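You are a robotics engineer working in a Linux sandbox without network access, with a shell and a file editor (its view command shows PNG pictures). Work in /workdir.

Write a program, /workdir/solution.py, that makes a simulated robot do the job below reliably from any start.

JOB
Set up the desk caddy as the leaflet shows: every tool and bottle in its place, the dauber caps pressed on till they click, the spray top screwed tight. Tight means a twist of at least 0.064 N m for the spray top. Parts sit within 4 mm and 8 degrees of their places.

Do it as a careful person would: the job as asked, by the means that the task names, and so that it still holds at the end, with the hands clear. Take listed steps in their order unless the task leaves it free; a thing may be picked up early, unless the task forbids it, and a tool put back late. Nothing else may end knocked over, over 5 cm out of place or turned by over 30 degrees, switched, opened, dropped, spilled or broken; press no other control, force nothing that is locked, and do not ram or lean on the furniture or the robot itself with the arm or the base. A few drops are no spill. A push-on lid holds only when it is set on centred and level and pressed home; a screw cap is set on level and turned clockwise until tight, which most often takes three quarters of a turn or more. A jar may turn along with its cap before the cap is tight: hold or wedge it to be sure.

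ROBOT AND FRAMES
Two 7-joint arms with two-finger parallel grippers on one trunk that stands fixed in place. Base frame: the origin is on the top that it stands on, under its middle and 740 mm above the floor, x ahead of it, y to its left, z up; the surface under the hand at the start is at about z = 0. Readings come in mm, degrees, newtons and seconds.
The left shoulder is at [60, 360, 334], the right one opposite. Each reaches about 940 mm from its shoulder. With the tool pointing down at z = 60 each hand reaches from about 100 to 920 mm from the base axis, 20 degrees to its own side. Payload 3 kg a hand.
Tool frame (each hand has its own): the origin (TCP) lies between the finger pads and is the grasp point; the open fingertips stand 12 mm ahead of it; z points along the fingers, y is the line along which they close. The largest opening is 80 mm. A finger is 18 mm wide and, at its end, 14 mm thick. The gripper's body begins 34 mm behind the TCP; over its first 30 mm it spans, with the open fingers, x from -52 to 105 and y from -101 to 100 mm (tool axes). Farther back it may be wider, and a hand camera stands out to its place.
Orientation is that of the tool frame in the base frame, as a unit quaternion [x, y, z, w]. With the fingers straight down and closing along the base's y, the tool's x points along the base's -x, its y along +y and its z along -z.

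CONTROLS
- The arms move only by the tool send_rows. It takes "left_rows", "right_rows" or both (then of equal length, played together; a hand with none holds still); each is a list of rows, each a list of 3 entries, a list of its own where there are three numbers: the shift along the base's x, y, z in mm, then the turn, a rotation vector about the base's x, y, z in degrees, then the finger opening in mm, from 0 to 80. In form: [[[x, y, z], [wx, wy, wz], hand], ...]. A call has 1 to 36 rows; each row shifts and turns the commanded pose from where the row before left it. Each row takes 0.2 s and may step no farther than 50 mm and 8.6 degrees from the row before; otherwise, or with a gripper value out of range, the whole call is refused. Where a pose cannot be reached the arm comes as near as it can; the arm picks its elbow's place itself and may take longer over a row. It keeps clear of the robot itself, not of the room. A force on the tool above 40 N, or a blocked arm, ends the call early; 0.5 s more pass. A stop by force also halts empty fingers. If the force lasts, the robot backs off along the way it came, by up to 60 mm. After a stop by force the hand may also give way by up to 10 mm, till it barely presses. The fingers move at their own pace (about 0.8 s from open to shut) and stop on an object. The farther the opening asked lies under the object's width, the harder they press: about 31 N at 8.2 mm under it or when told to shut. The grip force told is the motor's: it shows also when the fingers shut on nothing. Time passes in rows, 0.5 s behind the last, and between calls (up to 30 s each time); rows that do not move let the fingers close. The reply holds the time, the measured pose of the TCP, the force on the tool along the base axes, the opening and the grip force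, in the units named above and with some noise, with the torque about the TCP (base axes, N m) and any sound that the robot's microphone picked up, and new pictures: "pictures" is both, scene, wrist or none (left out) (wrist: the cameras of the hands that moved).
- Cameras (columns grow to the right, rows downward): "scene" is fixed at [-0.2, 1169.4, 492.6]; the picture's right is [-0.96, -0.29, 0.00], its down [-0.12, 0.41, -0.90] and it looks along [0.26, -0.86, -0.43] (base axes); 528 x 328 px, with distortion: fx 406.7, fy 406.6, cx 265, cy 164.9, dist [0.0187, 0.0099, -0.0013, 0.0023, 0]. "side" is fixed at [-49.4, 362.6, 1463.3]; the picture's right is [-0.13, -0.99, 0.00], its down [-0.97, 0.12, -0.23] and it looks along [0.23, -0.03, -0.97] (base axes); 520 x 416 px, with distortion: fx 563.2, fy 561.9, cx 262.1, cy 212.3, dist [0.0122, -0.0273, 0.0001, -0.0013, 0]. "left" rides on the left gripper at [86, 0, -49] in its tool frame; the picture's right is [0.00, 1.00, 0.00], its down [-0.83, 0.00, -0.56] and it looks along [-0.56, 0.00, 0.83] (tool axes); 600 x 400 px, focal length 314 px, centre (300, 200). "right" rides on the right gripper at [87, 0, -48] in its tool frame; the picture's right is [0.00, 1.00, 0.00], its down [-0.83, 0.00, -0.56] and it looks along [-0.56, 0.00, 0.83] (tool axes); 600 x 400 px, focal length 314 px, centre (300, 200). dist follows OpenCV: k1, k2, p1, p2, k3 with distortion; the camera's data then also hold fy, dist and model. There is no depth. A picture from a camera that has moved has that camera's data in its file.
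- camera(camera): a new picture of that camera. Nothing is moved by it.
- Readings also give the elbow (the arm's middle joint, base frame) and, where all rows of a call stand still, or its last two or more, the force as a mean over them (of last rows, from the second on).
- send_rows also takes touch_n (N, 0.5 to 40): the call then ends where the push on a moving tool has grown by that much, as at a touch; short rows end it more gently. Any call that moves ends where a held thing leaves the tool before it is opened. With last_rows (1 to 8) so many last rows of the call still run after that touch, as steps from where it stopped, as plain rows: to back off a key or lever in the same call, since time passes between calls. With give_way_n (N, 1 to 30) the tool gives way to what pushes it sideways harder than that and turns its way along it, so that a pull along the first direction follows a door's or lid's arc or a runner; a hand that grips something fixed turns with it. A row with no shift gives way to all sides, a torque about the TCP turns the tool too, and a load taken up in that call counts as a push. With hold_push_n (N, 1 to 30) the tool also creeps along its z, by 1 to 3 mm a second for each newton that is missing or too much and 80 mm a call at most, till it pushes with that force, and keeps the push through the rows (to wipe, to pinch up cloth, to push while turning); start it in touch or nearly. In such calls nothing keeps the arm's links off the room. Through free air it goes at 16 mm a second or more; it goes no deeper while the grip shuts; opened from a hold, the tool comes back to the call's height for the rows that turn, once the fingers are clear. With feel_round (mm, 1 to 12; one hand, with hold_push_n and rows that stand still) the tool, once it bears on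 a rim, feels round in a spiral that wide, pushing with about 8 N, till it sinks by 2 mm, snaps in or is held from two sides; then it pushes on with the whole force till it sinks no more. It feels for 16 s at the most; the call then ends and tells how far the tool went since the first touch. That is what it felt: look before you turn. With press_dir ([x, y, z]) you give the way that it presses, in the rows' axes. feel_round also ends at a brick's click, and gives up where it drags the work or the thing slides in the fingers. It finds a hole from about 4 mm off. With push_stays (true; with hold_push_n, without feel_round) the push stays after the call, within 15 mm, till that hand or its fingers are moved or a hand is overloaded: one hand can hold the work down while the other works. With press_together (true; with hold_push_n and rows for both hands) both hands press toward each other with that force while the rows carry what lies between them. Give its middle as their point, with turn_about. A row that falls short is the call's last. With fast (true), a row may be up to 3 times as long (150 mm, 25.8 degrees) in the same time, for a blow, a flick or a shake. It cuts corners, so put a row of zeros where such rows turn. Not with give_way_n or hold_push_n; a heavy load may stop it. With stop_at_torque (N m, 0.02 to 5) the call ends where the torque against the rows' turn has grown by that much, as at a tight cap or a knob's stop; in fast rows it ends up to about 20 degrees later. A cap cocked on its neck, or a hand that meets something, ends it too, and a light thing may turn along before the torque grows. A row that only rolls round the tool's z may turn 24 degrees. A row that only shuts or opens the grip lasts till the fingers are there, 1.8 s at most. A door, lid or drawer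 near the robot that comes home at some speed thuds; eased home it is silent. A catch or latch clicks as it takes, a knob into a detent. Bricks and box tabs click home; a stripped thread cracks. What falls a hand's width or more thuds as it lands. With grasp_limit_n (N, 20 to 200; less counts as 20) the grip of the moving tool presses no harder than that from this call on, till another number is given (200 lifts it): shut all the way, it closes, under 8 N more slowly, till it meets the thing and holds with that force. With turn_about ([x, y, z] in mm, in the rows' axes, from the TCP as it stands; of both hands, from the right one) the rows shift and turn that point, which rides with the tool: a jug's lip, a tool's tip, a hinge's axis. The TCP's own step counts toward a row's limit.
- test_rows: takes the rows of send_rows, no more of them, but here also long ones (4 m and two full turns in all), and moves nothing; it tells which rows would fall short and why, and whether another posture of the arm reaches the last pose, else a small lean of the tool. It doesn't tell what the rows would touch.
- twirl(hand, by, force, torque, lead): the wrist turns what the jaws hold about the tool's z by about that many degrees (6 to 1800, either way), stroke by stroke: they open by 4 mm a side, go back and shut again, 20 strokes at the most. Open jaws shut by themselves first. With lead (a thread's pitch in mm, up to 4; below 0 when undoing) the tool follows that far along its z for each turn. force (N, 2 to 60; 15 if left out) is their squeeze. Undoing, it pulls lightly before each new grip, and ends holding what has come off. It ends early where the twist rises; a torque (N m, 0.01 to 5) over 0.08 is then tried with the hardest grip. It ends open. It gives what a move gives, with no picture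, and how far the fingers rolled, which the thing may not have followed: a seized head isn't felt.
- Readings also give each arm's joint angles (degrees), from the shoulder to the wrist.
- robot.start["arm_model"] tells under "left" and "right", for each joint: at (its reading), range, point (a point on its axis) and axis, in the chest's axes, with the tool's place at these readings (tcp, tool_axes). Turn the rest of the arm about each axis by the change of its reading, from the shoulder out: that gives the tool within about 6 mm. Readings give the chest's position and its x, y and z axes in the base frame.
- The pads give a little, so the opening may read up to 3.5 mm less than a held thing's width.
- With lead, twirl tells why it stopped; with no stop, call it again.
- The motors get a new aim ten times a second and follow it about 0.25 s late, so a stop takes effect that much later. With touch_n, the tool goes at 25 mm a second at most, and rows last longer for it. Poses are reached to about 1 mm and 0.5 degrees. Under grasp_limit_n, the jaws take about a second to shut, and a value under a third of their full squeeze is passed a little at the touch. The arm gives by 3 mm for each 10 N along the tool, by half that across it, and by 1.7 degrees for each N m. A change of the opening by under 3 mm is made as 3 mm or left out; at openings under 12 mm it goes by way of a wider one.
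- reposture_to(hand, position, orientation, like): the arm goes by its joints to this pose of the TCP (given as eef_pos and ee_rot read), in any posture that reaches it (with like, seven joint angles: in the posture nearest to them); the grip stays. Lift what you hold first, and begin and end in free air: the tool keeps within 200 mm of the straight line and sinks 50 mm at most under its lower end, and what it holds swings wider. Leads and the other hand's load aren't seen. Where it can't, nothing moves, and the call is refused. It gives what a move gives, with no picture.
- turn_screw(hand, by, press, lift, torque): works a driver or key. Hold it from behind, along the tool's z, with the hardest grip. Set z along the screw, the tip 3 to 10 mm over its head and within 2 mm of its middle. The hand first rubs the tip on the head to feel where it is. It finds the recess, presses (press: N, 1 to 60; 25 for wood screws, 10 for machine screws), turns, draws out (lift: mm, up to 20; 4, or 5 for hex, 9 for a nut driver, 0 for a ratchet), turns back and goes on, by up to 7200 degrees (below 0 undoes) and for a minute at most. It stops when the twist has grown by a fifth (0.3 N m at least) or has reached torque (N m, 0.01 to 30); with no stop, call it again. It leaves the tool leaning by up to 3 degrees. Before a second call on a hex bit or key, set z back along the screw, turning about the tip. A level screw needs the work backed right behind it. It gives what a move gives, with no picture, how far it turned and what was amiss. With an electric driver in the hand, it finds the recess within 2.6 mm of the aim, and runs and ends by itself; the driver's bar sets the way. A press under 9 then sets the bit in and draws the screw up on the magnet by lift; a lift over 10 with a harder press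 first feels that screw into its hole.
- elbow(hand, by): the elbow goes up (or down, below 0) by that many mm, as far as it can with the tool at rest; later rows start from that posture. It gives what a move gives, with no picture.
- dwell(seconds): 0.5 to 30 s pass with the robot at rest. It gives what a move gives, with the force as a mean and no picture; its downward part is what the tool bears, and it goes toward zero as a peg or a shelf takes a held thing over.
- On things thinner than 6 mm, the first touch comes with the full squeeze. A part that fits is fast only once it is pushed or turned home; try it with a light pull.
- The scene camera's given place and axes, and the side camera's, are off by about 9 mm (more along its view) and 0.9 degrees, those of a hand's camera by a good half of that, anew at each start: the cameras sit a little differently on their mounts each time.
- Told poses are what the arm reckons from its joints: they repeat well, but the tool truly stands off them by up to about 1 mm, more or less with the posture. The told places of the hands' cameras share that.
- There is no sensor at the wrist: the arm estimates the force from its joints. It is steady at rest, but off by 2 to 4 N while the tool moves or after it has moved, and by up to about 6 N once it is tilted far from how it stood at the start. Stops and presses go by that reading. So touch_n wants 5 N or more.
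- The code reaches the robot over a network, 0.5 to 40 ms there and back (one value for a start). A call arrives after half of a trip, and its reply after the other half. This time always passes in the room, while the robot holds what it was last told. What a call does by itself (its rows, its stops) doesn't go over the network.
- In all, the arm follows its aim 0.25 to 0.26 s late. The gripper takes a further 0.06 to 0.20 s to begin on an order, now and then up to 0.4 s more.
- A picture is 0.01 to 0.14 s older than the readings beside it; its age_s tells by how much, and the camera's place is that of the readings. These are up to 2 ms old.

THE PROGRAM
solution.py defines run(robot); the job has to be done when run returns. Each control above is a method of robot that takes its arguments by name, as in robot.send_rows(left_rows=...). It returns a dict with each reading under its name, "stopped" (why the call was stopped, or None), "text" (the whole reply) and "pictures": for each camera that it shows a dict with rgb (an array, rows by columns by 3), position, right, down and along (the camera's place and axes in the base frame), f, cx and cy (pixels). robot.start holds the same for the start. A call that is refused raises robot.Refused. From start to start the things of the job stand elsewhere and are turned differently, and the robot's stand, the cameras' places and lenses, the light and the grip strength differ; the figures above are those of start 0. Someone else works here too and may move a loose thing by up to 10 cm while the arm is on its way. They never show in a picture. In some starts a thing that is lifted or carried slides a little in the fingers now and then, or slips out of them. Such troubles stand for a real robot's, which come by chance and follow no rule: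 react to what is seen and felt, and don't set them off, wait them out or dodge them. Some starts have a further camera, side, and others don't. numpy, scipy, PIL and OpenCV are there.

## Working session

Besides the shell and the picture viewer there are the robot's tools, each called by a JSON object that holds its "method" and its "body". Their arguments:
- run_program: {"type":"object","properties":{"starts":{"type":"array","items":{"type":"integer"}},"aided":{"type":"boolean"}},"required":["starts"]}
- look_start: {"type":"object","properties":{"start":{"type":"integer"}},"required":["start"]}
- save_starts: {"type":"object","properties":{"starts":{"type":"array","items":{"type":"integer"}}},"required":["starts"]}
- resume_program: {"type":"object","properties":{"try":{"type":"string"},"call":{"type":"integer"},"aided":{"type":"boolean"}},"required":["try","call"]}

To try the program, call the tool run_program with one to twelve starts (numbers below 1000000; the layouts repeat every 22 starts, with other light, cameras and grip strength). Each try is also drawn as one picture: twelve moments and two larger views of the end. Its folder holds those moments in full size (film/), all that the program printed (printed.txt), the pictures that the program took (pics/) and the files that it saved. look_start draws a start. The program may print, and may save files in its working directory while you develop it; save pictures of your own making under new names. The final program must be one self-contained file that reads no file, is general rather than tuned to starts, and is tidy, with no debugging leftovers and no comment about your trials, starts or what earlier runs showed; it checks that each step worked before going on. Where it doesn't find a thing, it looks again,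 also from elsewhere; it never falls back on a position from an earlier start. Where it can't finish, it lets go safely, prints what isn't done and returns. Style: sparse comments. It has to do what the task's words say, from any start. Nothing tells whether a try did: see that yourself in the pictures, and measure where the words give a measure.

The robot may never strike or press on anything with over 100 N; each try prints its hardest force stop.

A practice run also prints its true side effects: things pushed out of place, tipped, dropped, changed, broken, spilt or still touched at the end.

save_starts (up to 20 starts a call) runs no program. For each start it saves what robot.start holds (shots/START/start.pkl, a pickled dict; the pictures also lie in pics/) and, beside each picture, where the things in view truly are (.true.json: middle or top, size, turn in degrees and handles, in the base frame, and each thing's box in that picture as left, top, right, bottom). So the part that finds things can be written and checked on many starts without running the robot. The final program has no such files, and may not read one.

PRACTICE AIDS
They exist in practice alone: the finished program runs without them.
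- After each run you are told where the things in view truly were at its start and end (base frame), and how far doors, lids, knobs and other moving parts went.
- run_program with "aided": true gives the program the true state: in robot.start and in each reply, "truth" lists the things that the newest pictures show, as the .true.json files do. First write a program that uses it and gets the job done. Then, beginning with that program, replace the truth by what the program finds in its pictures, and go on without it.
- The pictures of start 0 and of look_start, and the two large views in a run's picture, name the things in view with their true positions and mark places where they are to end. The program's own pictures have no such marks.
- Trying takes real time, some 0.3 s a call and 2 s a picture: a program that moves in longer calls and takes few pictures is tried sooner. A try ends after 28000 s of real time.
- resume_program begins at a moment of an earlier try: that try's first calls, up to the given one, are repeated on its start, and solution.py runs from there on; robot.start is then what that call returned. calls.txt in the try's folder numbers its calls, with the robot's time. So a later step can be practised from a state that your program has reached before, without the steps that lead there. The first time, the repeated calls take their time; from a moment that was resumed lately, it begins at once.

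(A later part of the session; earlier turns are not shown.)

```bash
cd /workdir && cat src/70_pilot.py; cat dev/st.py; cat dev/tr.py; cat dev/sv.py
```

```text
# ---------------------------------------------------------------- getting about

Route = namedtuple("Route", "cost station rise swings sink")
# the room that a way by the joints keeps: to a joint's end, the arm's base, the other arm and the things
AMPLE = np.array([6.0, 20, 50, 24])


class Router:
    """Finds ways for one arm from where it is."""

    def __init__(self, planner, arm, opening):
        self.planner, self.arm, self.beside = planner, arm, planner.other(arm).posture
        self.relief, self.cloud = planner.world.relief(arm.held), arm.cloud(opening)[::2]
        self.kit = planner.world.kit_relief(arm.held)
        self.rises = self.perches(arm.pose, arm.posture)

    def low_routes(self, stations, hover):
        """Ways by rows, no higher than need be."""
        arm, cloud, relief = self.arm, self.cloud, self.relief
        start, share = arm.pose, np.linspace(0, 1, 13)
        routes, paths = [], []
        for station in stations:
            goal = station.tool
            short = twist(goal.R @ start.R.T)
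            for sweep in (short, short - 360 * np.sign(short)):
                if abs(sweep) > 300:
                    continue
                R = rz(sweep * share) @ rotmat(share[:, None] * rotvec(rz(-sweep) @ goal.R @ start.R.T)) @ start.R
                around = cloud @ R.transpose(0, 2, 1)
                for bulge in (0, 90, 200, -90):
                    p = start.p + share[:, None] * (goal.raised(hover).p - start.p)
                    p[:, 0] += bulge * np.sin(np.pi * share)
                    swept = around + p[:, None]
                    kit = self.kit.height(swept, 24)
                    needs = [((np.maximum(relief.height(swept, margin), kit) - around[..., 2]).max() + 22, price)
                             for margin, price in ((24, 0), (8, 2), (4, 5))]
                    price, cruise = min((price + need / 60, need) for need, price in needs)
                    if cruise < 480:
                        p[:, 2] = np.maximum(p[:, 2], cruise)
                        cost = station.cost - station.strain + price + abs(sweep) / 150 + abs(bulge) / 120
                        across = [Pose(*pose) for pose in zip(p, R)]
                        routes.append(Route(cost, station, [across[0], *across, across[-1], goal.raised(hover)], (), ()))
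                        paths.append([start.towards(across[0], 0.5), *across,
                                      *(across[-1].towards(goal, s) for s in (0.35, 0.7, 1))])
        if not routes:
            return []
        q, strain = np.tile(arm.posture, (len(routes), 1)), []
        for poses in zip(*paths):
            q, ok = arm.chain.solve(q, np.array([a.p for a in poses]), np.array([a.R for a in poses]), 4)
            strain.append(self.planner.strain(arm, q, relief, self.beside) + np.where(ok, 0, np.inf))
        strain = 0.7 * strain[-1] + 0.3 * np.max(strain, 0)
        return [route._replace(cost=route.cost + s) for route, s in zip(routes, strain) if np.isfinite(s)]

    def leeway(self, q):
        """The room that each posture leaves, as in AMPLE."""
        chain, hand, k = self.arm.chain, np.full(len(q), -np.inf), np.arange(len(q))
        (p, R), balls = chain.tool(q), chain.balls(q)
        points = self.cloud @ R.transpose(0, 2, 1).astype(np.float32) + p[:, None].astype(np.float32)
        for margin in (24, 14, 8, 4, 0):
            k = k[hand[k] < margin]
            above = (points[k, :, 2] - self.relief.height(points[k], margin)).min(1)
            hand[k] = np.maximum(hand[k], np.minimum(margin, 0.6 * above))
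        gaps = own_gap(balls, self.relief), self.planner.gap_between(self.arm, balls, self.beside)
        return np.minimum(AMPLE, np.c_[(chain.slack(q), *gaps, hand)])

    def perches(self, pose, posture):
        """The poses and postures straight above this one that leave the hand most room."""
        tools, q = [pose], posture[None]
        for z in np.arange(pose.p[2] + 25, 430, 25):
            higher, ok = self.arm.chain.solve(q[-1:], pose.at_height(z).p[None], pose.R[None], 4)
            if not ok[0]:
                break
            tools, q = [*tools, pose.at_height(z)], np.vstack([q, higher])
        room = self.leeway(q)
        reached = np.logical_and.accumulate((room > np.minimum(room[0], AMPLE * 0.6) - 1)[:, :3].all(1))
        best = np.flatnonzero(reached & (room[:, 3] >= room[reached, 3].max()))
        return [(tools[k], q[k]) for k in best[::-2] if all(apart(q[k], bad) > 60 for bad in self.arm.refused) or k == 0]

    def passage(self, ends):
        """A test of straight ways by the joints. Near the ends it puts up with as little room as these have."""
        least, up = self.leeway(ends) - AMPLE / 20, self.arm.pose.R[2]
        level = min(0.6, (self.arm.chain.tool(ends)[1][:, 2] @ up).min() - 0.3) if self.arm.held else -2
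        refused = np.reshape(self.arm.refused, (-1, 7))

        def free(q):
            far = apart(q[:, None], ends)
            need = np.minimum(AMPLE, (least + AMPLE * np.maximum(0, far - 40)[..., None] / 400).min(1))
            shunned = (apart(q[:, None], refused) < np.minimum(far.min(1, keepdims=True), 250)).any(1)
            return (self.leeway(q) >= need).all(1) & (self.arm.chain.tool(q)[1][:, 2] @ up > level) & ~shunned

        def clear(a, b):
            a, b = np.broadcast_arrays(a, b)
            ok, pieces = free(b), 2
            while (k := np.flatnonzero(ok & (apart(a, b) > 10 * pieces))).size:
                shares = np.arange(1, pieces, 2)[:, None, None] / pieces
                ok[k] = free((a[k] + shares * (b - a)[k]).reshape(-1, 7)).reshape(-1, len(k)).all(0)
                pieces *= 2
            return ok

        return clear

    def search(self, starts, goals, clear):
        """Grows ways at random from both ends till two of them meet; gives the postures on it, or None."""
        chain, trees = self.arm.chain, [[[q] for q in ends] for ends in (starts, goals)]
        for side in (0, 1) * 25:
            tips, others = (np.array([way[-1] for way in trees[k]]) for k in (side, 1 - side))
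            u = DICE.random((3, 90, 1))
            aims = starts[0] + (1.4 * u[0] - 0.2) * (goals[0] - starts[0])
            raised = aims * (1, 0, 0, 0, 0, 0, 1) + (0, -20, 0, 135, 0, 65, 0) + np.outer(aims[:, 2], (0.7, 0, 0, 0, 0, 0, 0))
            aims += np.sqrt(u[1]) * (raised - aims) + DICE.normal(0, 25, aims.shape)
            k = apart(aims[:, None], tips).argmin(1)
            k[::2] = DICE.integers(len(tips), size=45)
            aims[::2] = tips[k[::2]] + DICE.normal(0, 40, (45, 7))
            aims = np.clip(aims, chain.low + (8, 8, 8, 30, 8, 8, 8), chain.high - 8) - tips[k]
            new = tips[k] + aims * np.minimum(1, 30 * 40 ** u[2] / apart(aims, 0)[:, None])
            ways = [[*trees[side][i], q] for i, q, ok in zip(k, new, clear(tips[k], new)) if ok]
            if ways:
                new = np.array([way[-1] for way in ways])
                k = (apart(new[:, None], others) * DICE.uniform(1, 1.5, (len(new), len(others)))).argmin(1)
                whole = [way + trees[1 - side][i][::-1] for way, i, ok in zip(ways, k, clear(new, others[k])) if ok]
                if whole:
                    return np.array(min(whole, key=lambda way: apart(np.diff(way, axis=0), 0).sum()))[::1 - 2 * side]
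                trees[side] += ways
        return None

    def hops(self, a, b):
        """The way by the joints from a to b, cut at (pose, posture) into pieces that keep near a straight line.

        Where the arm is cramped they are short, so that the robot doesn't choose a way of its own."""
        chain, q = self.arm.chain, np.linspace(a, b, 9)
        (p, R), balls = chain.tool(q), chain.balls(q)
        straight = norm(p - np.linspace(p[0], p[-1], 9)).max() < 170 and p[:, 2].min() > p[[0, -1], 2].min() - 30
        cramped = (chain.slack(q).min() < 12 or ball_gaps(balls, balls, BALL_LINKS >= 5, BALL_LINKS <= 2).min() < 80
                   or self.planner.gap_between(self.arm, balls, self.beside).min() < 90)
        if straight and not (cramped and apart(a, b) > 260):
            return [(Pose(p[-1], R[-1]), b)]
        return self.hops(a, q[4]) + self.hops(q[4], b)

    def high_route(self, station, hover, searching):
        """A way by the joints, above everything, which ends in the station's own posture."""
        above = station.tool.raised(hover)
        q = self.arm.chain.solve(station.posture[None], above.p[None], above.R[None], 5)[0][0]
        sinks = self.perches(above, q)
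        if not self.rises or not sinks:
            return None
        starts, goals = (np.array([q for _, q in perches]) for perches in (self.rises, sinks))
        clear = self.passage(np.vstack([starts, goals]))
        height = 150 if self.arm.held else 250
        pairs = sorted(product(self.rises, sinks), key=lambda pair: sum(abs(tool.p[2] - height) for tool, _ in pair))
        pairs = np.array([(a, b) for (_, a), (_, b) in pairs])
        way = next(iter(pairs[clear(pairs[:, 0], pairs[:, 1])]), None)
        way = self.search(starts, goals, clear) if way is None and searching else way
        if way is None:
            return None
        rise, stops, turns = self.rises[apart(starts, way[0]).argmin()][0], [], 0
        while len(way) > 1:
            skip = 1 + np.flatnonzero(clear(way[:1], way[1:])).max(initial=0)
            stops, way, turns = stops + self.hops(way[0], way[skip]), way[skip:], turns + 1.3
        return Route(station.cost + (10 if self.arm.held else 4) + turns, station, [rise], stops, [above])

    def routes(self, stations, hover, by_rows, by_joints):
        now = self.arm.pose.R
        near = sorted(stations, key=lambda s: s.cost + norm(rotvec(s.tool.R @ now.T)) / 120)
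        routes = self.low_routes(near[:by_rows * (5 if by_joints else 30)], hover)
        for station in stations[:3 * by_joints]:
            if station.cost + 5 < min((route.cost for route in routes), default=np.inf):
                routes += filter(None, [self.high_route(station, hover, not routes)])
        return sorted(routes, key=lambda route: route.cost)


class Pilot:
    def __init__(self, planner):
        self.planner = planner

    def park(self, arm, far=False):
        berth = arm.far_berth if far else arm.berth
        if abs(arm.posture - berth.posture).max() > 15:
            self.travel(arm, [berth], alone=False, by_rows=False)

    def make_way(self, arm, stations):
        """Parks the other arm, and this one first if that is needed for it."""
        other = self.planner.other(arm)
        balls = arm.chain.balls(np.array([arm.posture, *(station.posture for station in stations[:2])]))
        near, far = (self.planner.crowding(arm, balls, berth.posture) for berth in (other.berth, other.far_berth))
        for order in ([], [arm]):
            with suppress(NoWay):
                for first in order:
                    self.park(first)
                return self.park(other, far=(near > far + FAR_COST).any())

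    def travel(self, arm, stations, hover=0.0, opening=None, alone=True, by_rows=True):
        """Takes the hand to hover over the best of these stations that it finds a way to, and gives that station."""
        if alone and stations:
            self.make_way(arm, stations)
        arm.refused.clear()
        for ways in ((by_rows, True), (True, False), (False, True), (True, False), (False, True), (True, True)):
            routes = Router(self.planner, arm, opening).routes(stations, hover, *ways)[:6]
            route = next((route for route in routes
                          if arm.can_glide(*route.rise, *([] if route.swings else [route.station.tool]))), None)
            failed = [route.station] if route else stations[:3 * ways[1]]
            if route:
                arm.glide(*route.rise, opening=opening)
                if not route.swings:
                    return route.station
                if not all(arm.swing(*stop, piecemeal=True) for stop in route.swings):
                    continue
                if arm.can_glide(*route.sink, route.station.tool):
                    arm.glide(*route.sink, opening=opening)
                    return route.station
            self.planner.barred += [(arm, station.tool) for station in failed]
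            stations = [s for s in stations if not any(alike(s.tool.p, s.tool.R, bad.tool) for bad in failed)] or stations
        self.planner.barred.append((arm, stations[0].tool))
        raise NoWay(f"the {arm.name} hand finds no way there")
from v import *
class _R:
    class Refused(Exception): pass
    def test_rows(s,**k): return {'text':''}
_LC={}
def rundir(n): return sorted(glob.glob('/workdir/runs/'+n+'*'))[-1]
def logof(n):
    if n not in _LC:
        import glob as _g
        _LC[n]=pickle.loads(b''.join(open(p,'rb').read() for p in sorted(_g.glob(rundir(n)+'/log*.part'))+_g.glob(rundir(n)+'/log.pkl')))
    return _LC[n]
def state(n,i,after=False):
    """job with readings after call i and the world as before it (or before the next call)"""
    L=logof(n);r=_R();r.start=L[0];j=Job(r);rd=j.arms[0].readings
    for x in L[:i+1]: rd.update({k:v for k,v in x.items() if k!='pictures'})
    w=L[min(i+after,len(L)-1)]['world'];W=j.world;W.wall=w['wall'];P=lambda a:a and Pose(*a)
    for name,(p,h,f) in w['things'].items(): W[name].pose,W[name].host,W[name].fast=P(p),h and W[h],f
    W.clutter=np.kron(L[0]['clutter'],np.ones((5,5),np.float32));W.bulk=np.kron(L[0]['bulk'],np.ones((5,5)))>0
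    for a in j.arms:
        e,t,h,hold,tk,a.opening=w['arms'][a.name];a.camera.error,a.camera.tables=P(e),(list(t) if isinstance(t,list) else [np.array(L[40]['world']['arms'][a.name][1])]*6)
        a.held,a.hold,a.taken=h and W[h],P(hold),tk and tuple(map(P,tk))
        if a.held: a.held.pose=a.pose@a.hold
    j.arm=j.view=None
    for a in j.arms:
        p=(L[i].get('pictures') or {}).get(a.name)
        if p: j.arm,j.view=a,a.view({'pictures':{a.name:{**p,'rgb':cv2.imdecode(p['rgb'],1)}}})
    j.rec=L[i];return j
def picidx(n): return [i for i,r in enumerate(logof(n)) if i and set(r.get('pictures') or ())&set(HANDS)]
def views_of(n,lo,hi):
    out=[]
    for i in picidx(n):
        if lo<=i<=hi:
            j=state(n,i,True);out.append(j.view.without(*j.lookout.backdrop(j.arm),edge=1))
    return out
"""tr.py run [lo hi] : compact trace (steps only without a range)"""
import sys,glob,re
run=sorted(glob.glob('/workdir/runs/'+sys.argv[1]+'*'))[-1];lo,hi=map(int,sys.argv[2:4]) if len(sys.argv)>3 else (0,10**6)
seen={};n=0
for l in open(run+'/trace.txt'):
    m=re.match(r'(\d+) t\d+ (.*)',l)
    if not m:
        if "Error" in l and "dev cap" not in l: print(l.rstrip()[:150])
        continue
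    i,t=int(m[1]),m[2]
    if not lo<=i<=hi or (len(sys.argv)<4 and t.startswith('  ') and 'odd' not in t): continue
    k=(i,t);seen[k]=seen.get(k,0)+1
    if seen[k]==1:
        print(i,re.sub(r'\s+',' ',t)[:170]);n+=1
        if n>=70: print('...');break
"""sv.py cols scale[/box] run:i[-j][:names] ...  draws the model's outlines (after the call's processing)"""
import sys; sys.path.insert(0,'/workdir/dev')
from st import *
ims=[];lab=[];sc,_,box=sys.argv[2].partition('/');sc=float(sc)
for a in sys.argv[3:]:
    n,i,*rest=a.split(':');lo,_,hi=i.partition('-')
    for i in [i for i in picidx(n) if int(lo)<=i<=int(hi or lo)]:
        j=state(n,i,True);W=j.world;v=j.view;held=[x.held for x in j.arms];mid=None
        im=cv2.resize(v.rgb[...,::-1],None,fx=sc,fy=sc,interpolation=cv2.INTER_CUBIC)
        for t in W.things.values():
            if t.pose is None or t.name=='leaflet' or (rest and not any(t.name.startswith(x) for x in rest[0].split(','))): continue
            if rest and t.name.startswith(rest[0].split(',')[0]): mid=(v.project(t.centre)[0]+.5)*sc
            P=outline(t.shape,t.pose,v,W.relief(*held,t,clutter=False).hides if t not in held else None)[0]
            for u in ((v.project(P)[0]+.5)*sc).astype(int):
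                if u.min()>=0: im[u[1]:u[1]+1+(sc>2.4),u[0]:u[0]+1+(sc>2.4)]=(0,0,255) if t in held else (0,255,255)
        if box:
            mid=np.clip(mid if mid is not None else (0,0),0,im.shape[1::-1]);im=cv2.getRectSubPix(im,(int(box),)*2,(int(mid[0])+.5,int(mid[1])+.5))[::-1,::-1]
        ims.append(np.ascontiguousarray(im));lab.append(f'{n[-3:]}:{i}{j.arm.name[0]}')
mosaic(ims,'/workdir/view/a.png',int(sys.argv[1]),1,lab)
```

```bash
cd /workdir && export OMP_NUM_THREADS=1 && python dev/tr.py 045_start437 | head -75; python dev/sv.py 3 0.8 045_start437:360-390:scrubber
```

```text
68 set_aside spray top
68 take spray top left s14 b105 y-177 c23.7 at [190.1 461. 15. ] y-150.4 t105
81 abandon spray top
81 put_down spray top left [540. 36.4 15. ] y0.0 t105
94 take divider left s68 b-30 y0 c3.0 at [458.5 385. 4. ] y-91.6 t0
107 insert divider left s69 b-30 y-180 c0.9
111 refused reposture_to it found no way there; nothing moved
134 take black dauber left s55 b15 y0 c4.2 at [272.1 60.3 0. ] y0.0 t0
141 insert black dauber left s55 b15 y-90 c3.4
148 take teal dauber right s55 b-15 y0 c2.7 at [325.2 139.8 0. ] y0.0 t0
165 insert teal dauber right s55 b-15 y60 c1.1
172 take pink dauber right s63 b0 y0 c1.5 at [435.5 129.4 0. ] y-0.0 t0
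181 insert pink dauber right s62 b-0 y-255 c1.1
193 take first cap right s18 b-15 y0 c7.4 at [186.7 120.1 0. ] y-0.0 t0
202 insert first cap right s18 b-15 y-225 c5.5
216 press first cap
241  odd {'heard': 'snap'}
243 take second cap right s21 b-30 y0 c11.0 at [159.6 242.1 0. ] y0.0 t0
264 insert second cap right s22 b-30 y-210 c3.1
271  odd {'heard': 'snap'}
273 take third cap right s14 b0 y0 c8.1 at [154.2 -21.1 0. ] y0.0 t0
287 insert third cap right s14 b0 y-165 c3.7
296 press third cap
311  odd {'heard': 'snap'}
314 take spritz bottle right s83 b-30 y0 c8.5 at [287.7 252. 0. ] y-0.0 t0
327 insert spritz bottle right s84 b-30 y-165 c5.1
339 take mister right s76 b-15 y0 c4.5 at [609.5 157.5 0. ] y-0.0 t0
346 insert mister right s76 b-15 y30 c3.3
353 take scrubber left s50 b60 y0 c13.3 at [637.8 270. 0. ] y0.0 t0
365 !! scrubber: it isn't where it was
366 seek scrubber
377 take scrubber left s50 b60 y0 c14.6 at [639.1 270.6 0. ] y-0.0 t0
384 !! scrubber: it isn't where it was
385 seek scrubber
391 !! scrubber: no hand gets at it
391 take spray top left s16 b75 y0 c27.2 at [535.1 36.7 15. ] y2.5 t105
405 put_down spray top left [520. 60. 0.] y-135.0 t0
412 take spray top left s14 b0 y0 c9.0 at [528.1 48.1 0. ] y-0.0 t0
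419 insert spray top left s14 b0 y-45 c8.8
431 screw 
545 !! spray top: the left hand met something
547 seek caddy
574 screw 
641 take dome brush left s38 b0 y0 c4.5 at [488.3 221. 0. ] y0.0 t0
656 insert dome brush left s38 b0 y-105 c4.5
660 refused reposture_to it found no way there; nothing moved
672 take cup left s62 b-15 y-20 c3.0 at [482.5 540. -0. ] y2.5 t0
684 insert cup left s63 b-15 y-20 c2.1
691 seek cup
697 take glue pen left s90 b-60 y0 c7.2 at [278.8 792.4 19.6] y171.5 t90
704 insert glue pen left s90 b-60 y-90 c0.0
719 take detail brush left s90 b-68 y0 c9.4 at [365.2 777.8 18.8] y171.6 t90
726 insert detail brush left s90 b-68 y-90 c1.0
741 take mop brush left s90 b-60 y0 c17.2 at [189.5 804.6 20. ] y171.6 t90
754 insert mop brush left s91 b-60 y-90 c3.8
783 take creaser left s60 b-90 y90 c23.0 at [320.9 786.1 16.5] y171.6 t90
790 hand_over creaser left s60 b-90 y90 -> s106 b-30 y-180
809 hand_over creaser right s105 b-30 y-180 -> s60 b-90 y0
832 hand_over creaser left s60 b-90 y0 -> s106 b-30 y-180
853 hand_over creaser right s106 b-30 y-180 -> s60 b-90 y0
876 hand_over creaser left s60 b-90 y0 -> s106 b-30 y-180
901 insert creaser right s107 b-30 y-180 c7.5
907 !! creaser: the right hand finds no way there
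907 hand_over creaser right s107 b-30 y-180 -> s42 b-90 y0
930 hand_over creaser left s42 b-90 y0 -> s100 b30 y0
955 insert creaser right s100 b30 y0 c9.7
961 !! creaser: the right hand finds no way there
961 !! creaser: there is nowhere to put it
961 abandon creaser
964 seek creaser
...
```

View /workdir/view/a.png

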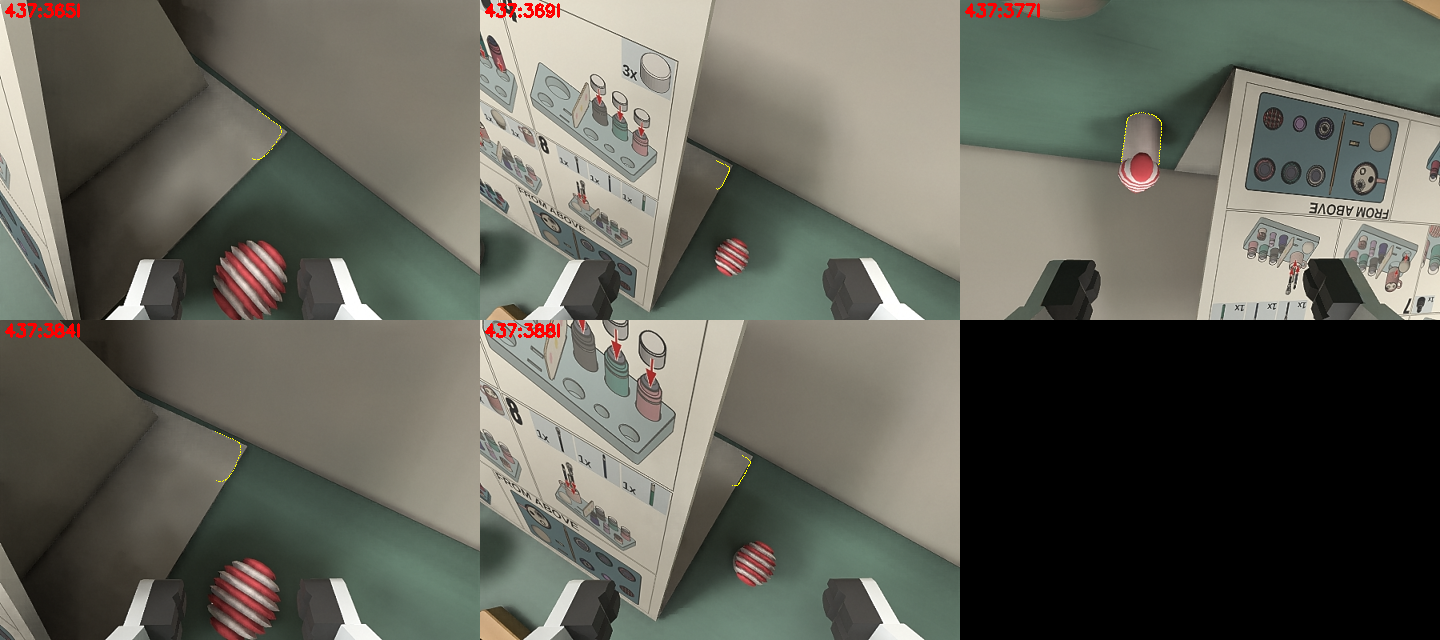

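```bash
cd /workdir && cat src/30_vision.py
```

```text
# ---------------------------------------------------------------- vision

TABLE_RGB = np.array([111.0, 136.0, 120.0])
LEVELS = 40
BLIND = LEVELS ** 3
DICE = np.random.default_rng(1)
# the ends of edges of an open finger's dark pad, and the way to their lighter side
PAD_EDGES = np.array([[(9, 49.3, -3), (9, 49.3, 7), (0, 1, 0)], [(7, 48.6, -5), (-6, 48.6, -5), (0, 1, 0)],
                      [(9, 42.5, 10), (9, 47.5, 10), (0, 0, 1)]])


def tints(rgb):
    level = np.log((rgb + 8) / (TABLE_RGB + 8))
    return np.stack([level[..., 0] - level[..., 1], level[..., 2] - level[..., 1], level.mean(-1)], -1)


def colour_table(leeway):
    """For each quantised colour, how much more it looks like each of COLOURS than like the table or anything."""
    steps = 400 * ((np.arange(LEVELS) + 0.5) / LEVELS) ** 2
    seen = tints(np.stack(np.meshgrid(steps, steps, steps, indexing="ij"), -1).reshape(-1, 3))
    like = []
    for model in COLOURS.values():
        spread = np.zeros((3, 3))
        spread[np.tril_indices(3)] = model[3:]
        spread = np.linalg.cholesky(spread @ spread.T + np.diag(leeway) ** 2 * bool(like))
        off = np.linalg.solve(spread, (seen - model[:3]).T)
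        like.append((1 + (off ** 2).sum(0) / 8) ** -5.5 / np.linalg.det(spread))
    like = np.array(like).T
    odds = like / (like + like[:, :1] * (np.arange(len(COLOURS)) > 0) + 12)
    odds[:, 0] = like[:, 0] / (like[:, 0] + 12)
    odds = np.c_[odds, 1 - odds[:, 0]]
    return np.vstack([odds, 0 * odds[:1]]).astype(np.float32)


LIKENESS, LENIENT = colour_table((0, 0, 0)), colour_table((0.03, 0.03, 0.25))


class Camera:
    def __init__(self):
        self.error, self.tables = Pose(), []

    def balance(self, rgb):
        """Evens out cast and exposure by the desk's green. The first pictures settle the cast."""
        pixels = cv2.resize(rgb, None, fx=0.2, fy=0.2, interpolation=cv2.INTER_AREA).reshape(-1, 3).astype(float)
        settled = len(self.tables) >= 6
        tint, table = tints(pixels), np.median(self.tables, 0) if settled else TABLE_RGB
        for within in (0.045,) if settled else (0.14, 0.07, 0.05):
            green = (norm(tint[:, :2] - tints(table)[:2]) < within) & (abs(tint[:, 2]) < 0.9)
            if green.mean() > 0.04:
                seen = np.percentile(pixels[green], 60, axis=0)
                table = table * seen.sum() / table.sum() if settled else seen
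        if not settled:
            self.tables.append(table)
        return rgb * (TABLE_RGB / table).astype(np.float32)


class View:
    def __init__(self, picture, camera, screens=()):
        rgb, self.camera = np.ascontiguousarray(picture["rgb"]), camera
        self.f, self.middle = picture["f"], np.array([picture["cx"], picture["cy"]]) - 0.5
        if "dist" in picture:
            K = np.array([[self.f, 0, self.middle[0]], [0, picture["fy"], self.middle[1]], [0, 0, 1]])
            rgb = cv2.undistort(rgb, K, np.asarray(picture["dist"], float))
        axes = np.array([picture["right"], picture["down"], picture["along"]], float).T
        self.told = Pose(picture["position"], Rotation.from_matrix(axes).as_matrix())
        self.rgb = rgb
        level = np.sqrt(cv2.GaussianBlur(camera.balance(rgb), (0, 0), 0.7) / 400)
        self.code = (np.minimum(level * LEVELS, LEVELS - 1).astype(int) @ [LEVELS ** 2, LEVELS, 1]).astype(np.uint16)
        self.code[[0, -1]] = self.code[:, [0, -1]] = BLIND
        self.code = self.without(*screens).code

    def without(self, *screens, edge=9):
        """The same view, blind wherever one of these clouds of points shows."""
        view = copy.copy(self)
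        view.code = self.code.copy()
        for points in screens:
            uv, depth = self.project(points)
            if (depth > 5).any():
                hull = cv2.convexHull(uv[depth > 5].astype(np.int32))
                cv2.fillConvexPoly(view.code, hull, BLIND)
                cv2.polylines(view.code, [hull], True, BLIND, edge)
        return view

    @property
    def pose(self):
        return self.told @ self.camera.error

    def flatten(self, local):
        depth = local[..., 2]
        return local[..., :2] * (self.f / np.maximum(depth, 1e-3))[..., None] + self.middle, depth

    def project(self, points):
        return self.flatten(self.pose.inv()(points))

    def sample(self, image, uv):
        rows, columns = image.shape
        return image[np.clip(uv[..., 1] + 0.5, 0, rows - 1).astype(int),
                     np.clip(uv[..., 0] + 0.5, 0, columns - 1).astype(int)]

    def codes(self, uv):
        return self.sample(self.code, uv)


def match(shape, p, R, views, count=160):
    """How well poses fit the pictures: the right colours within the outline, and not around it."""
    P, N, C = (v[:count] for v in shape.skin)
    H, n1, n2, tint = (v[:count] for v in shape.halo)
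    total, weight = np.zeros(len(p)), np.zeros(len(p))
    for view in views:
        camera = view.pose
        uv, depth = view.project(p + R @ shape.centre)
        slack = shape.reach * view.f / np.maximum(depth, 1)
        k = np.flatnonzero((depth > 10) & (abs(uv - view.middle) < view.middle + slack[:, None]).all(1))
        axes = (R[k].transpose(0, 2, 1) @ camera.R).astype(np.float32)
        origin = ((p[k] - camera.p) @ camera.R).astype(np.float32)[:, None]
        eye = np.einsum("nji,nj->ni", R[k], camera.p - p[k])
        far = norm(eye - shape.centre)[:, None]

        def share(points, heed, *colours):
            code = view.codes(view.flatten(points.astype(np.float32) @ axes + origin)[0])
            shown, like = heed * (code != BLIND), np.max([LIKENESS[code, c] for c in colours], 0)
            return (like * shown).sum(1) / (shown.sum(1) + 1e-6), shown.sum(1) / (heed.sum(1) + 1e-6)

        facing = np.maximum(eye @ N.T - (N * P).sum(1), 0) / far
        glossy = DOWNCAST[shape.colour] != shape.colour
        inside, shown = share(P, facing, as_seen(C, facing, R[k, 2] @ N.T, (camera.p - p[k])[:, 2:] / far) if glossy else C)
        limb = (eye @ n1.T - (n1 * H).sum(1) + 3) * (eye @ n2.T - (n2 * H).sum(1) + 3) < 0.06 * far ** 2
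        around, _ = share(H, limb, tint, shape.colour)
        heed = shown ** 2 * (300 / np.maximum(far[:, 0], 150))
        total[k] += heed * (inside - 0.7 * around)
        weight[k] += heed
    return total / (weight + 0.1)


def shake(pose, frame, x):
    """Copies of a pose, each shifted and turned by a row of x in the axes of frame."""
    turns = frame.R @ rotmat(x[:, 3:]) @ frame.R.T
    return frame.p + x[:, :3] @ frame.R.T + turns @ (pose.p - frame.p), turns @ pose.R


def polish(shape, pose, views, sigma, frame=None, rounds=5, count=120):
    frame = frame or Pose(pose(shape.centre))
    best, sigma = np.zeros(6), np.asarray(sigma, float)
    for level in 0.62 ** np.arange(rounds):
        x = best + level * sigma * DICE.normal(size=(count, 6)) * (np.arange(count) > 0)[:, None]
        score = match(shape, *shake(pose, frame, x), views)
        score -= 0.004 * ((x / np.maximum(sigma, 1e-6)) ** 2).sum(1)
        best = x[np.argsort(-score)[:3 if level > 0.3 else 8]].mean(0)
    p, R = shake(pose, frame, best[None])
    return Pose(p[0], R[0]), match(shape, p, R, views, 400)[0]


def search(shape, views, low, high, rests, allowed, keep=4):
    """The best allowed places for a shape within a rectangle, as (score, pose); rests are poses over the origin."""
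    step = shape.grain
    grid = np.mgrid[low[0]:high[0]:step, low[1]:high[1]:step, 0:1].reshape(3, -1).T
    grid = grid[allowed(grid)]
    P, _, C = shape.skin
    found = []
    for rest in rests:
        anchor = P[norm(P - shape.centre).argmin()] if not shape.holds(shape.centre) else shape.centre
        alike = LIKENESS[:, np.flatnonzero(np.bincount(np.r_[C, DOWNCAST[C]]) > 40)].max(1)
        codes = np.array([view.codes(view.project(grid + rest(anchor) * UP)[0]) for view in views])
        evidence = alike[codes].sum(0) / ((codes != BLIND).sum(0) + 0.3)
        cells = np.argsort(-evidence)[:2500]
        cells = grid[cells[evidence[cells] > 0.3]]
        span = norm((rest(shape.corners) - rest(anchor))[:, :2]).max()
        turning = shape.order > 0 or 1 < rest.tilt() < 179
        yaws = np.arange(*shape.yaws, np.clip(np.degrees(2 * step / span), 5, 30)) if turning else np.zeros(1)
        R = np.tile(rz(yaws), (len(cells), 1, 1))
        p = np.repeat(cells, len(yaws), 0) + R @ (rest.p - rest(anchor) * (1, 1, 0))
        R = R @ rest.R
        for count, left in ((30, 4000), (80, 400), (160, 300)):
            if len(p) > left or count == 160:
                score = np.concatenate([match(shape, p[i:i + 8000], R[i:i + 8000], views, count)
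                                        for i in range(0, max(len(p), 1), 8000)])
                k = np.argsort(-score)[:left]
                p, R = p[k], R[k]
        sigma = (step, step, 0, 0, 0, np.degrees(1.5 * step / span) * turning)
        for _ in range(keep):
            if len(p):
                pose, score = polish(shape, Pose(p[0], R[0]), views, sigma, rounds=4, count=60)
                if shape.reach > 100 and score > 0.1:
                    pose, score = polish(shape, pose, views, (10, 10, 0, 0, 0, 1.5), rounds=7, count=250)
                found.append((score, pose))
                other = norm(p + R @ shape.centre - pose(shape.centre)) > 0.6 * np.sort(shape.size)[1] + 5
                other |= turning & ((R * pose.R).sum((1, 2)) < 1.5)
                other[0] = False
                p, R = p[other], R[other]
    return sorted(found, key=lambda f: -f[0])


def outline(shape, pose, view, hidden=None):
    """The edges of a shape that a view shows: points, their outward image normals, and the colours on both sides."""
    P, T, n1, n2, c1, c2, bulging = shape.edges
    ray = unit(pose.inv()(view.pose.p) - P)
    f1, f2 = (n1 * ray).sum(1), (n2 * ray).sum(1)
    painted, up = c1 != c2, pose.R[2]
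    c1, c2 = as_seen(c1, f1, n1 @ up, ray @ up), as_seen(c2, f2, n2 @ up, ray @ up)
    limb = bulging & (f1 * f2 < 0)
    crease = (np.minimum(f1, f2) > 0.15) & (painted | ((n1 * n2).sum(1) < 0.6))
    k = np.flatnonzero((limb | crease) & (abs((T * ray).sum(1)) < 0.97))
    path = P[k, None] + ray[k, None] * np.geomspace(1.5, 2 * shape.reach, 14)[:, None]
    k = k[~shape.holds(path, -0.25).any(1)]
    if hidden:
        k = k[~hidden(pose(P[k]), view.pose.p)]
    P, T, ray, n1, n2, limb = P[k], T[k], ray[k], n1[k], n2[k], limb[k]
    across = unit(np.cross(T, ray))
    away = np.where(limb[:, None], n1 + n2, (n2 - n1) * np.where(bulging[k], 1, -1)[:, None])
    flat = norm(away) < 1e-3
    away[flat] = UP
    across *= np.where((across * away).sum(1) < 0, -1, 1)[:, None]
    first = ~limb | (f1[k] > 0)
    inner = np.where(first, c1[k], c2[k])
    outer = np.where(limb, np.where(first, c2[k], c1[k]), c2[k])
    outer[limb & (outer != COLOUR["shade"])] = -1
    uv = view.project(pose(P))[0]
    along = unit(view.project(pose(P + 0.1 * T))[0] - uv)
    normal = along[:, ::-1] * (-1, 1)
    normal *= np.sign(((view.project(pose(P + 0.1 * across))[0] - uv) * normal).sum(1))[:, None]
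    shown = (view.codes(uv + 4 * normal) != BLIND) & (view.codes(uv - 4 * normal) != BLIND)
    return pose(P)[shown], normal[shown], inner[shown], outer[shown]


def find_edges(view, uv, normal, inner, outer, reach):
    """Offset along each normal to the likeliest edge within reach pixels, and its clarity."""
    s = np.arange(-np.ceil(reach) - 3, np.ceil(reach) + 3.1, 0.5)
    line = uv[:, None] + s[:, None] * normal[:, None]
    profile = 0
    for side in (-1.2, 0, 1.2):
        at = (line + side * normal[:, None, ::-1] * (-1, 1)).astype(np.float32)
        profile = profile + cv2.remap(view.rgb, at[..., 0], at[..., 1], cv2.INTER_LINEAR).astype(np.float32) / 3
    profile = ndimage.gaussian_filter1d(profile, 1.2, axis=1)
    slope = profile[:, 7:-5] - profile[:, 5:-7]
    slope = norm(slope - 0.6 * slope.mean(2, keepdims=True)) / np.sqrt(profile[:, 6:-6].mean(2) + 30)
    code = view.codes(line)
    own = LENIENT[code, inner[:, None]]
    beyond = np.where((outer >= 0)[:, None], LENIENT[code, outer[:, None]], 1 - own)
    clarity = slope / (slope + 0.6) * (0.3 + 0.7 * own[:, 1:-11]) * (0.3 + 0.7 * beyond[:, 11:-1])
    s = s[6:-6]
    peak = np.zeros_like(slope, bool)
    peak[:, 1:-1] = (slope[:, 1:-1] >= slope[:, :-2]) & (slope[:, 1:-1] > slope[:, 2:]) & (slope[:, 1:-1] > 0.2)
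    k = np.clip((peak * clarity * np.exp(-0.7 * (s / reach) ** 2)).argmax(1), 1, len(s) - 2)
    i = np.arange(len(k))
    before, top, after = slope[i, k - 1], slope[i, k], slope[i, k + 1]
    return s[k] + 0.25 * (before - after) / np.minimum(before - 2 * top + after, -1e-6), (peak * clarity)[i, k]


def image_pull(view, uv, depth, normal):
    """How many pixels points move along their image normals for each mm along the camera's axes."""
    return np.c_[normal * view.f, -(normal * (uv - view.middle)).sum(1)] / depth[:, None]


def place_by_fingers(views):
    """Finds a camera's place on the hand from where the open fingers' dark pads meet their light shells."""
    grey = np.median([view.rgb.mean(2) for view in views], 0).astype(np.float32)
    view, s, edges = views[0], np.arange(-8, 8.1, 0.25), (*PAD_EDGES, *PAD_EDGES * (1, -1, 1))
    seen = np.array([[view.tool(np.linspace(start, end, 3) + side * lighter) for start, end, lighter in edges]
                     for side in (-1.2, 1.2)]).reshape(2, -1, 3)
    shifts = np.mgrid[-18:18.1, -18:18.1, -33:33.1:1.5].reshape(3, -1).T
    uv = view.flatten((view.told.inv()(seen)[:, None] - shifts[:, None]) @ view.camera.error.R)[0]
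    dark, light = view.sample(np.log(cv2.GaussianBlur(grey, (0, 0), 1.5) + 10), uv)
    view.camera.error = Pose(shifts[np.minimum(light - dark, 0.9).sum(1).argmax()], view.camera.error.R)
    for _ in range(3):
        A, b = [], []
        for start, end, lighter in edges:
            uv, depth = view.project(view.tool(np.linspace(start, end, 15)))
            normal = unit(uv[-1] - uv[0])[::-1] * (-1, 1)
            normal *= np.sign(normal @ (view.project(view.tool(start + lighter))[0] - uv[0]))
            shown = uv[:, 1] < len(grey) - 4
            if shown.sum() < 6:
                continue
            uv, depth = uv[shown], depth[shown]
            at = (uv[:, None] + s[:, None] * normal).astype(np.float32)
            profile = cv2.remap(grey, at[..., 0], at[..., 1], cv2.INTER_LINEAR, borderMode=cv2.BORDER_REPLICATE).mean(0)
            slope = ndimage.gaussian_filter1d(profile, 4, order=1)
            weight = np.maximum(slope - 0.7 * slope.max(), 0)
            A.append(image_pull(view, uv, depth, np.tile(normal, (len(uv), 1))).mean(0))
            b.append(weight @ s / (weight.sum() + 1e-9))
        view.camera.error = view.camera.error @ Pose(-np.linalg.lstsq(A, b, rcond=None)[0])


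def fit(shape, pose, views, sigma, frame=None, hidden=None, slack=2.5, cameras=()):
    """Pose that lays the shape's edges on those in the pictures, and the share of them that it finds there.

    sigma: how far it may be off, along and about the axes of frame; slack: the first error allowed for, in mm.
    The way that the given cameras are turned on their mounts is fitted along with it."""
    frame = frame or Pose(pose(shape.centre))
    local, errors = frame.inv() @ pose, [camera.error for camera in cameras]
    prior = 1 / np.maximum(np.r_[sigma, (0.02, 0.02, 0.02, 0.5, 0.5, 0.5) * len(cameras)], 1e-4) ** 2
    x, support = np.zeros(len(prior)), 0.0
    for level in np.geomspace(slack, 0.4, 3 + int(slack > 1.6) + int(slack > 5)):
        A, b, w, reaches = [], [], [], []
        for view in views:
            P, normal, inner, outer = outline(shape, pose, view, hidden)
            if len(P) < 6:
                continue
            uv, depth = view.project(P)
            reach = max(2.0, level * view.f / np.median(depth) + 1)
            offset, clarity = find_edges(view, uv, normal, inner, outer, reach)
            g = image_pull(view, uv, depth, normal)
            pull = g @ view.pose.R.T @ frame.R
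            rows = [pull, np.radians(np.cross((P - frame.p) @ frame.R - x[:3], pull))]
            for camera in cameras:
                rows += [v * (camera is view.camera) for v in (-g, -np.radians(np.cross(view.pose.inv()(P), g)))]
            A.append(np.hstack(rows))
            b.append(offset)
            w.append(clarity)
            reaches.append(np.full(len(P), reach))
        if not A:
            break
        A, b, w, reaches = (np.concatenate(v) for v in (A, b, w, reaches))
        step = np.zeros(len(x))
        for share in (0.8, 0.5, 0.35, 0.3, 0.3):
            heed = 0.6 * w / (1 + ((b - A @ step) / (share * reaches)) ** 2) ** 2
            step = np.linalg.solve(A.T @ (heed[:, None] * A) + np.diag(prior), A.T @ (heed * b) - prior * x)
        x += step
        pose = frame.nudged(x) @ local
        for k, camera in enumerate(cameras):
            camera.error = errors[k].nudged(x[6 + 6 * k:])
        support = np.mean((abs(b - A @ step) < 1.2) & (w > 0.08))
    return pose, support
```

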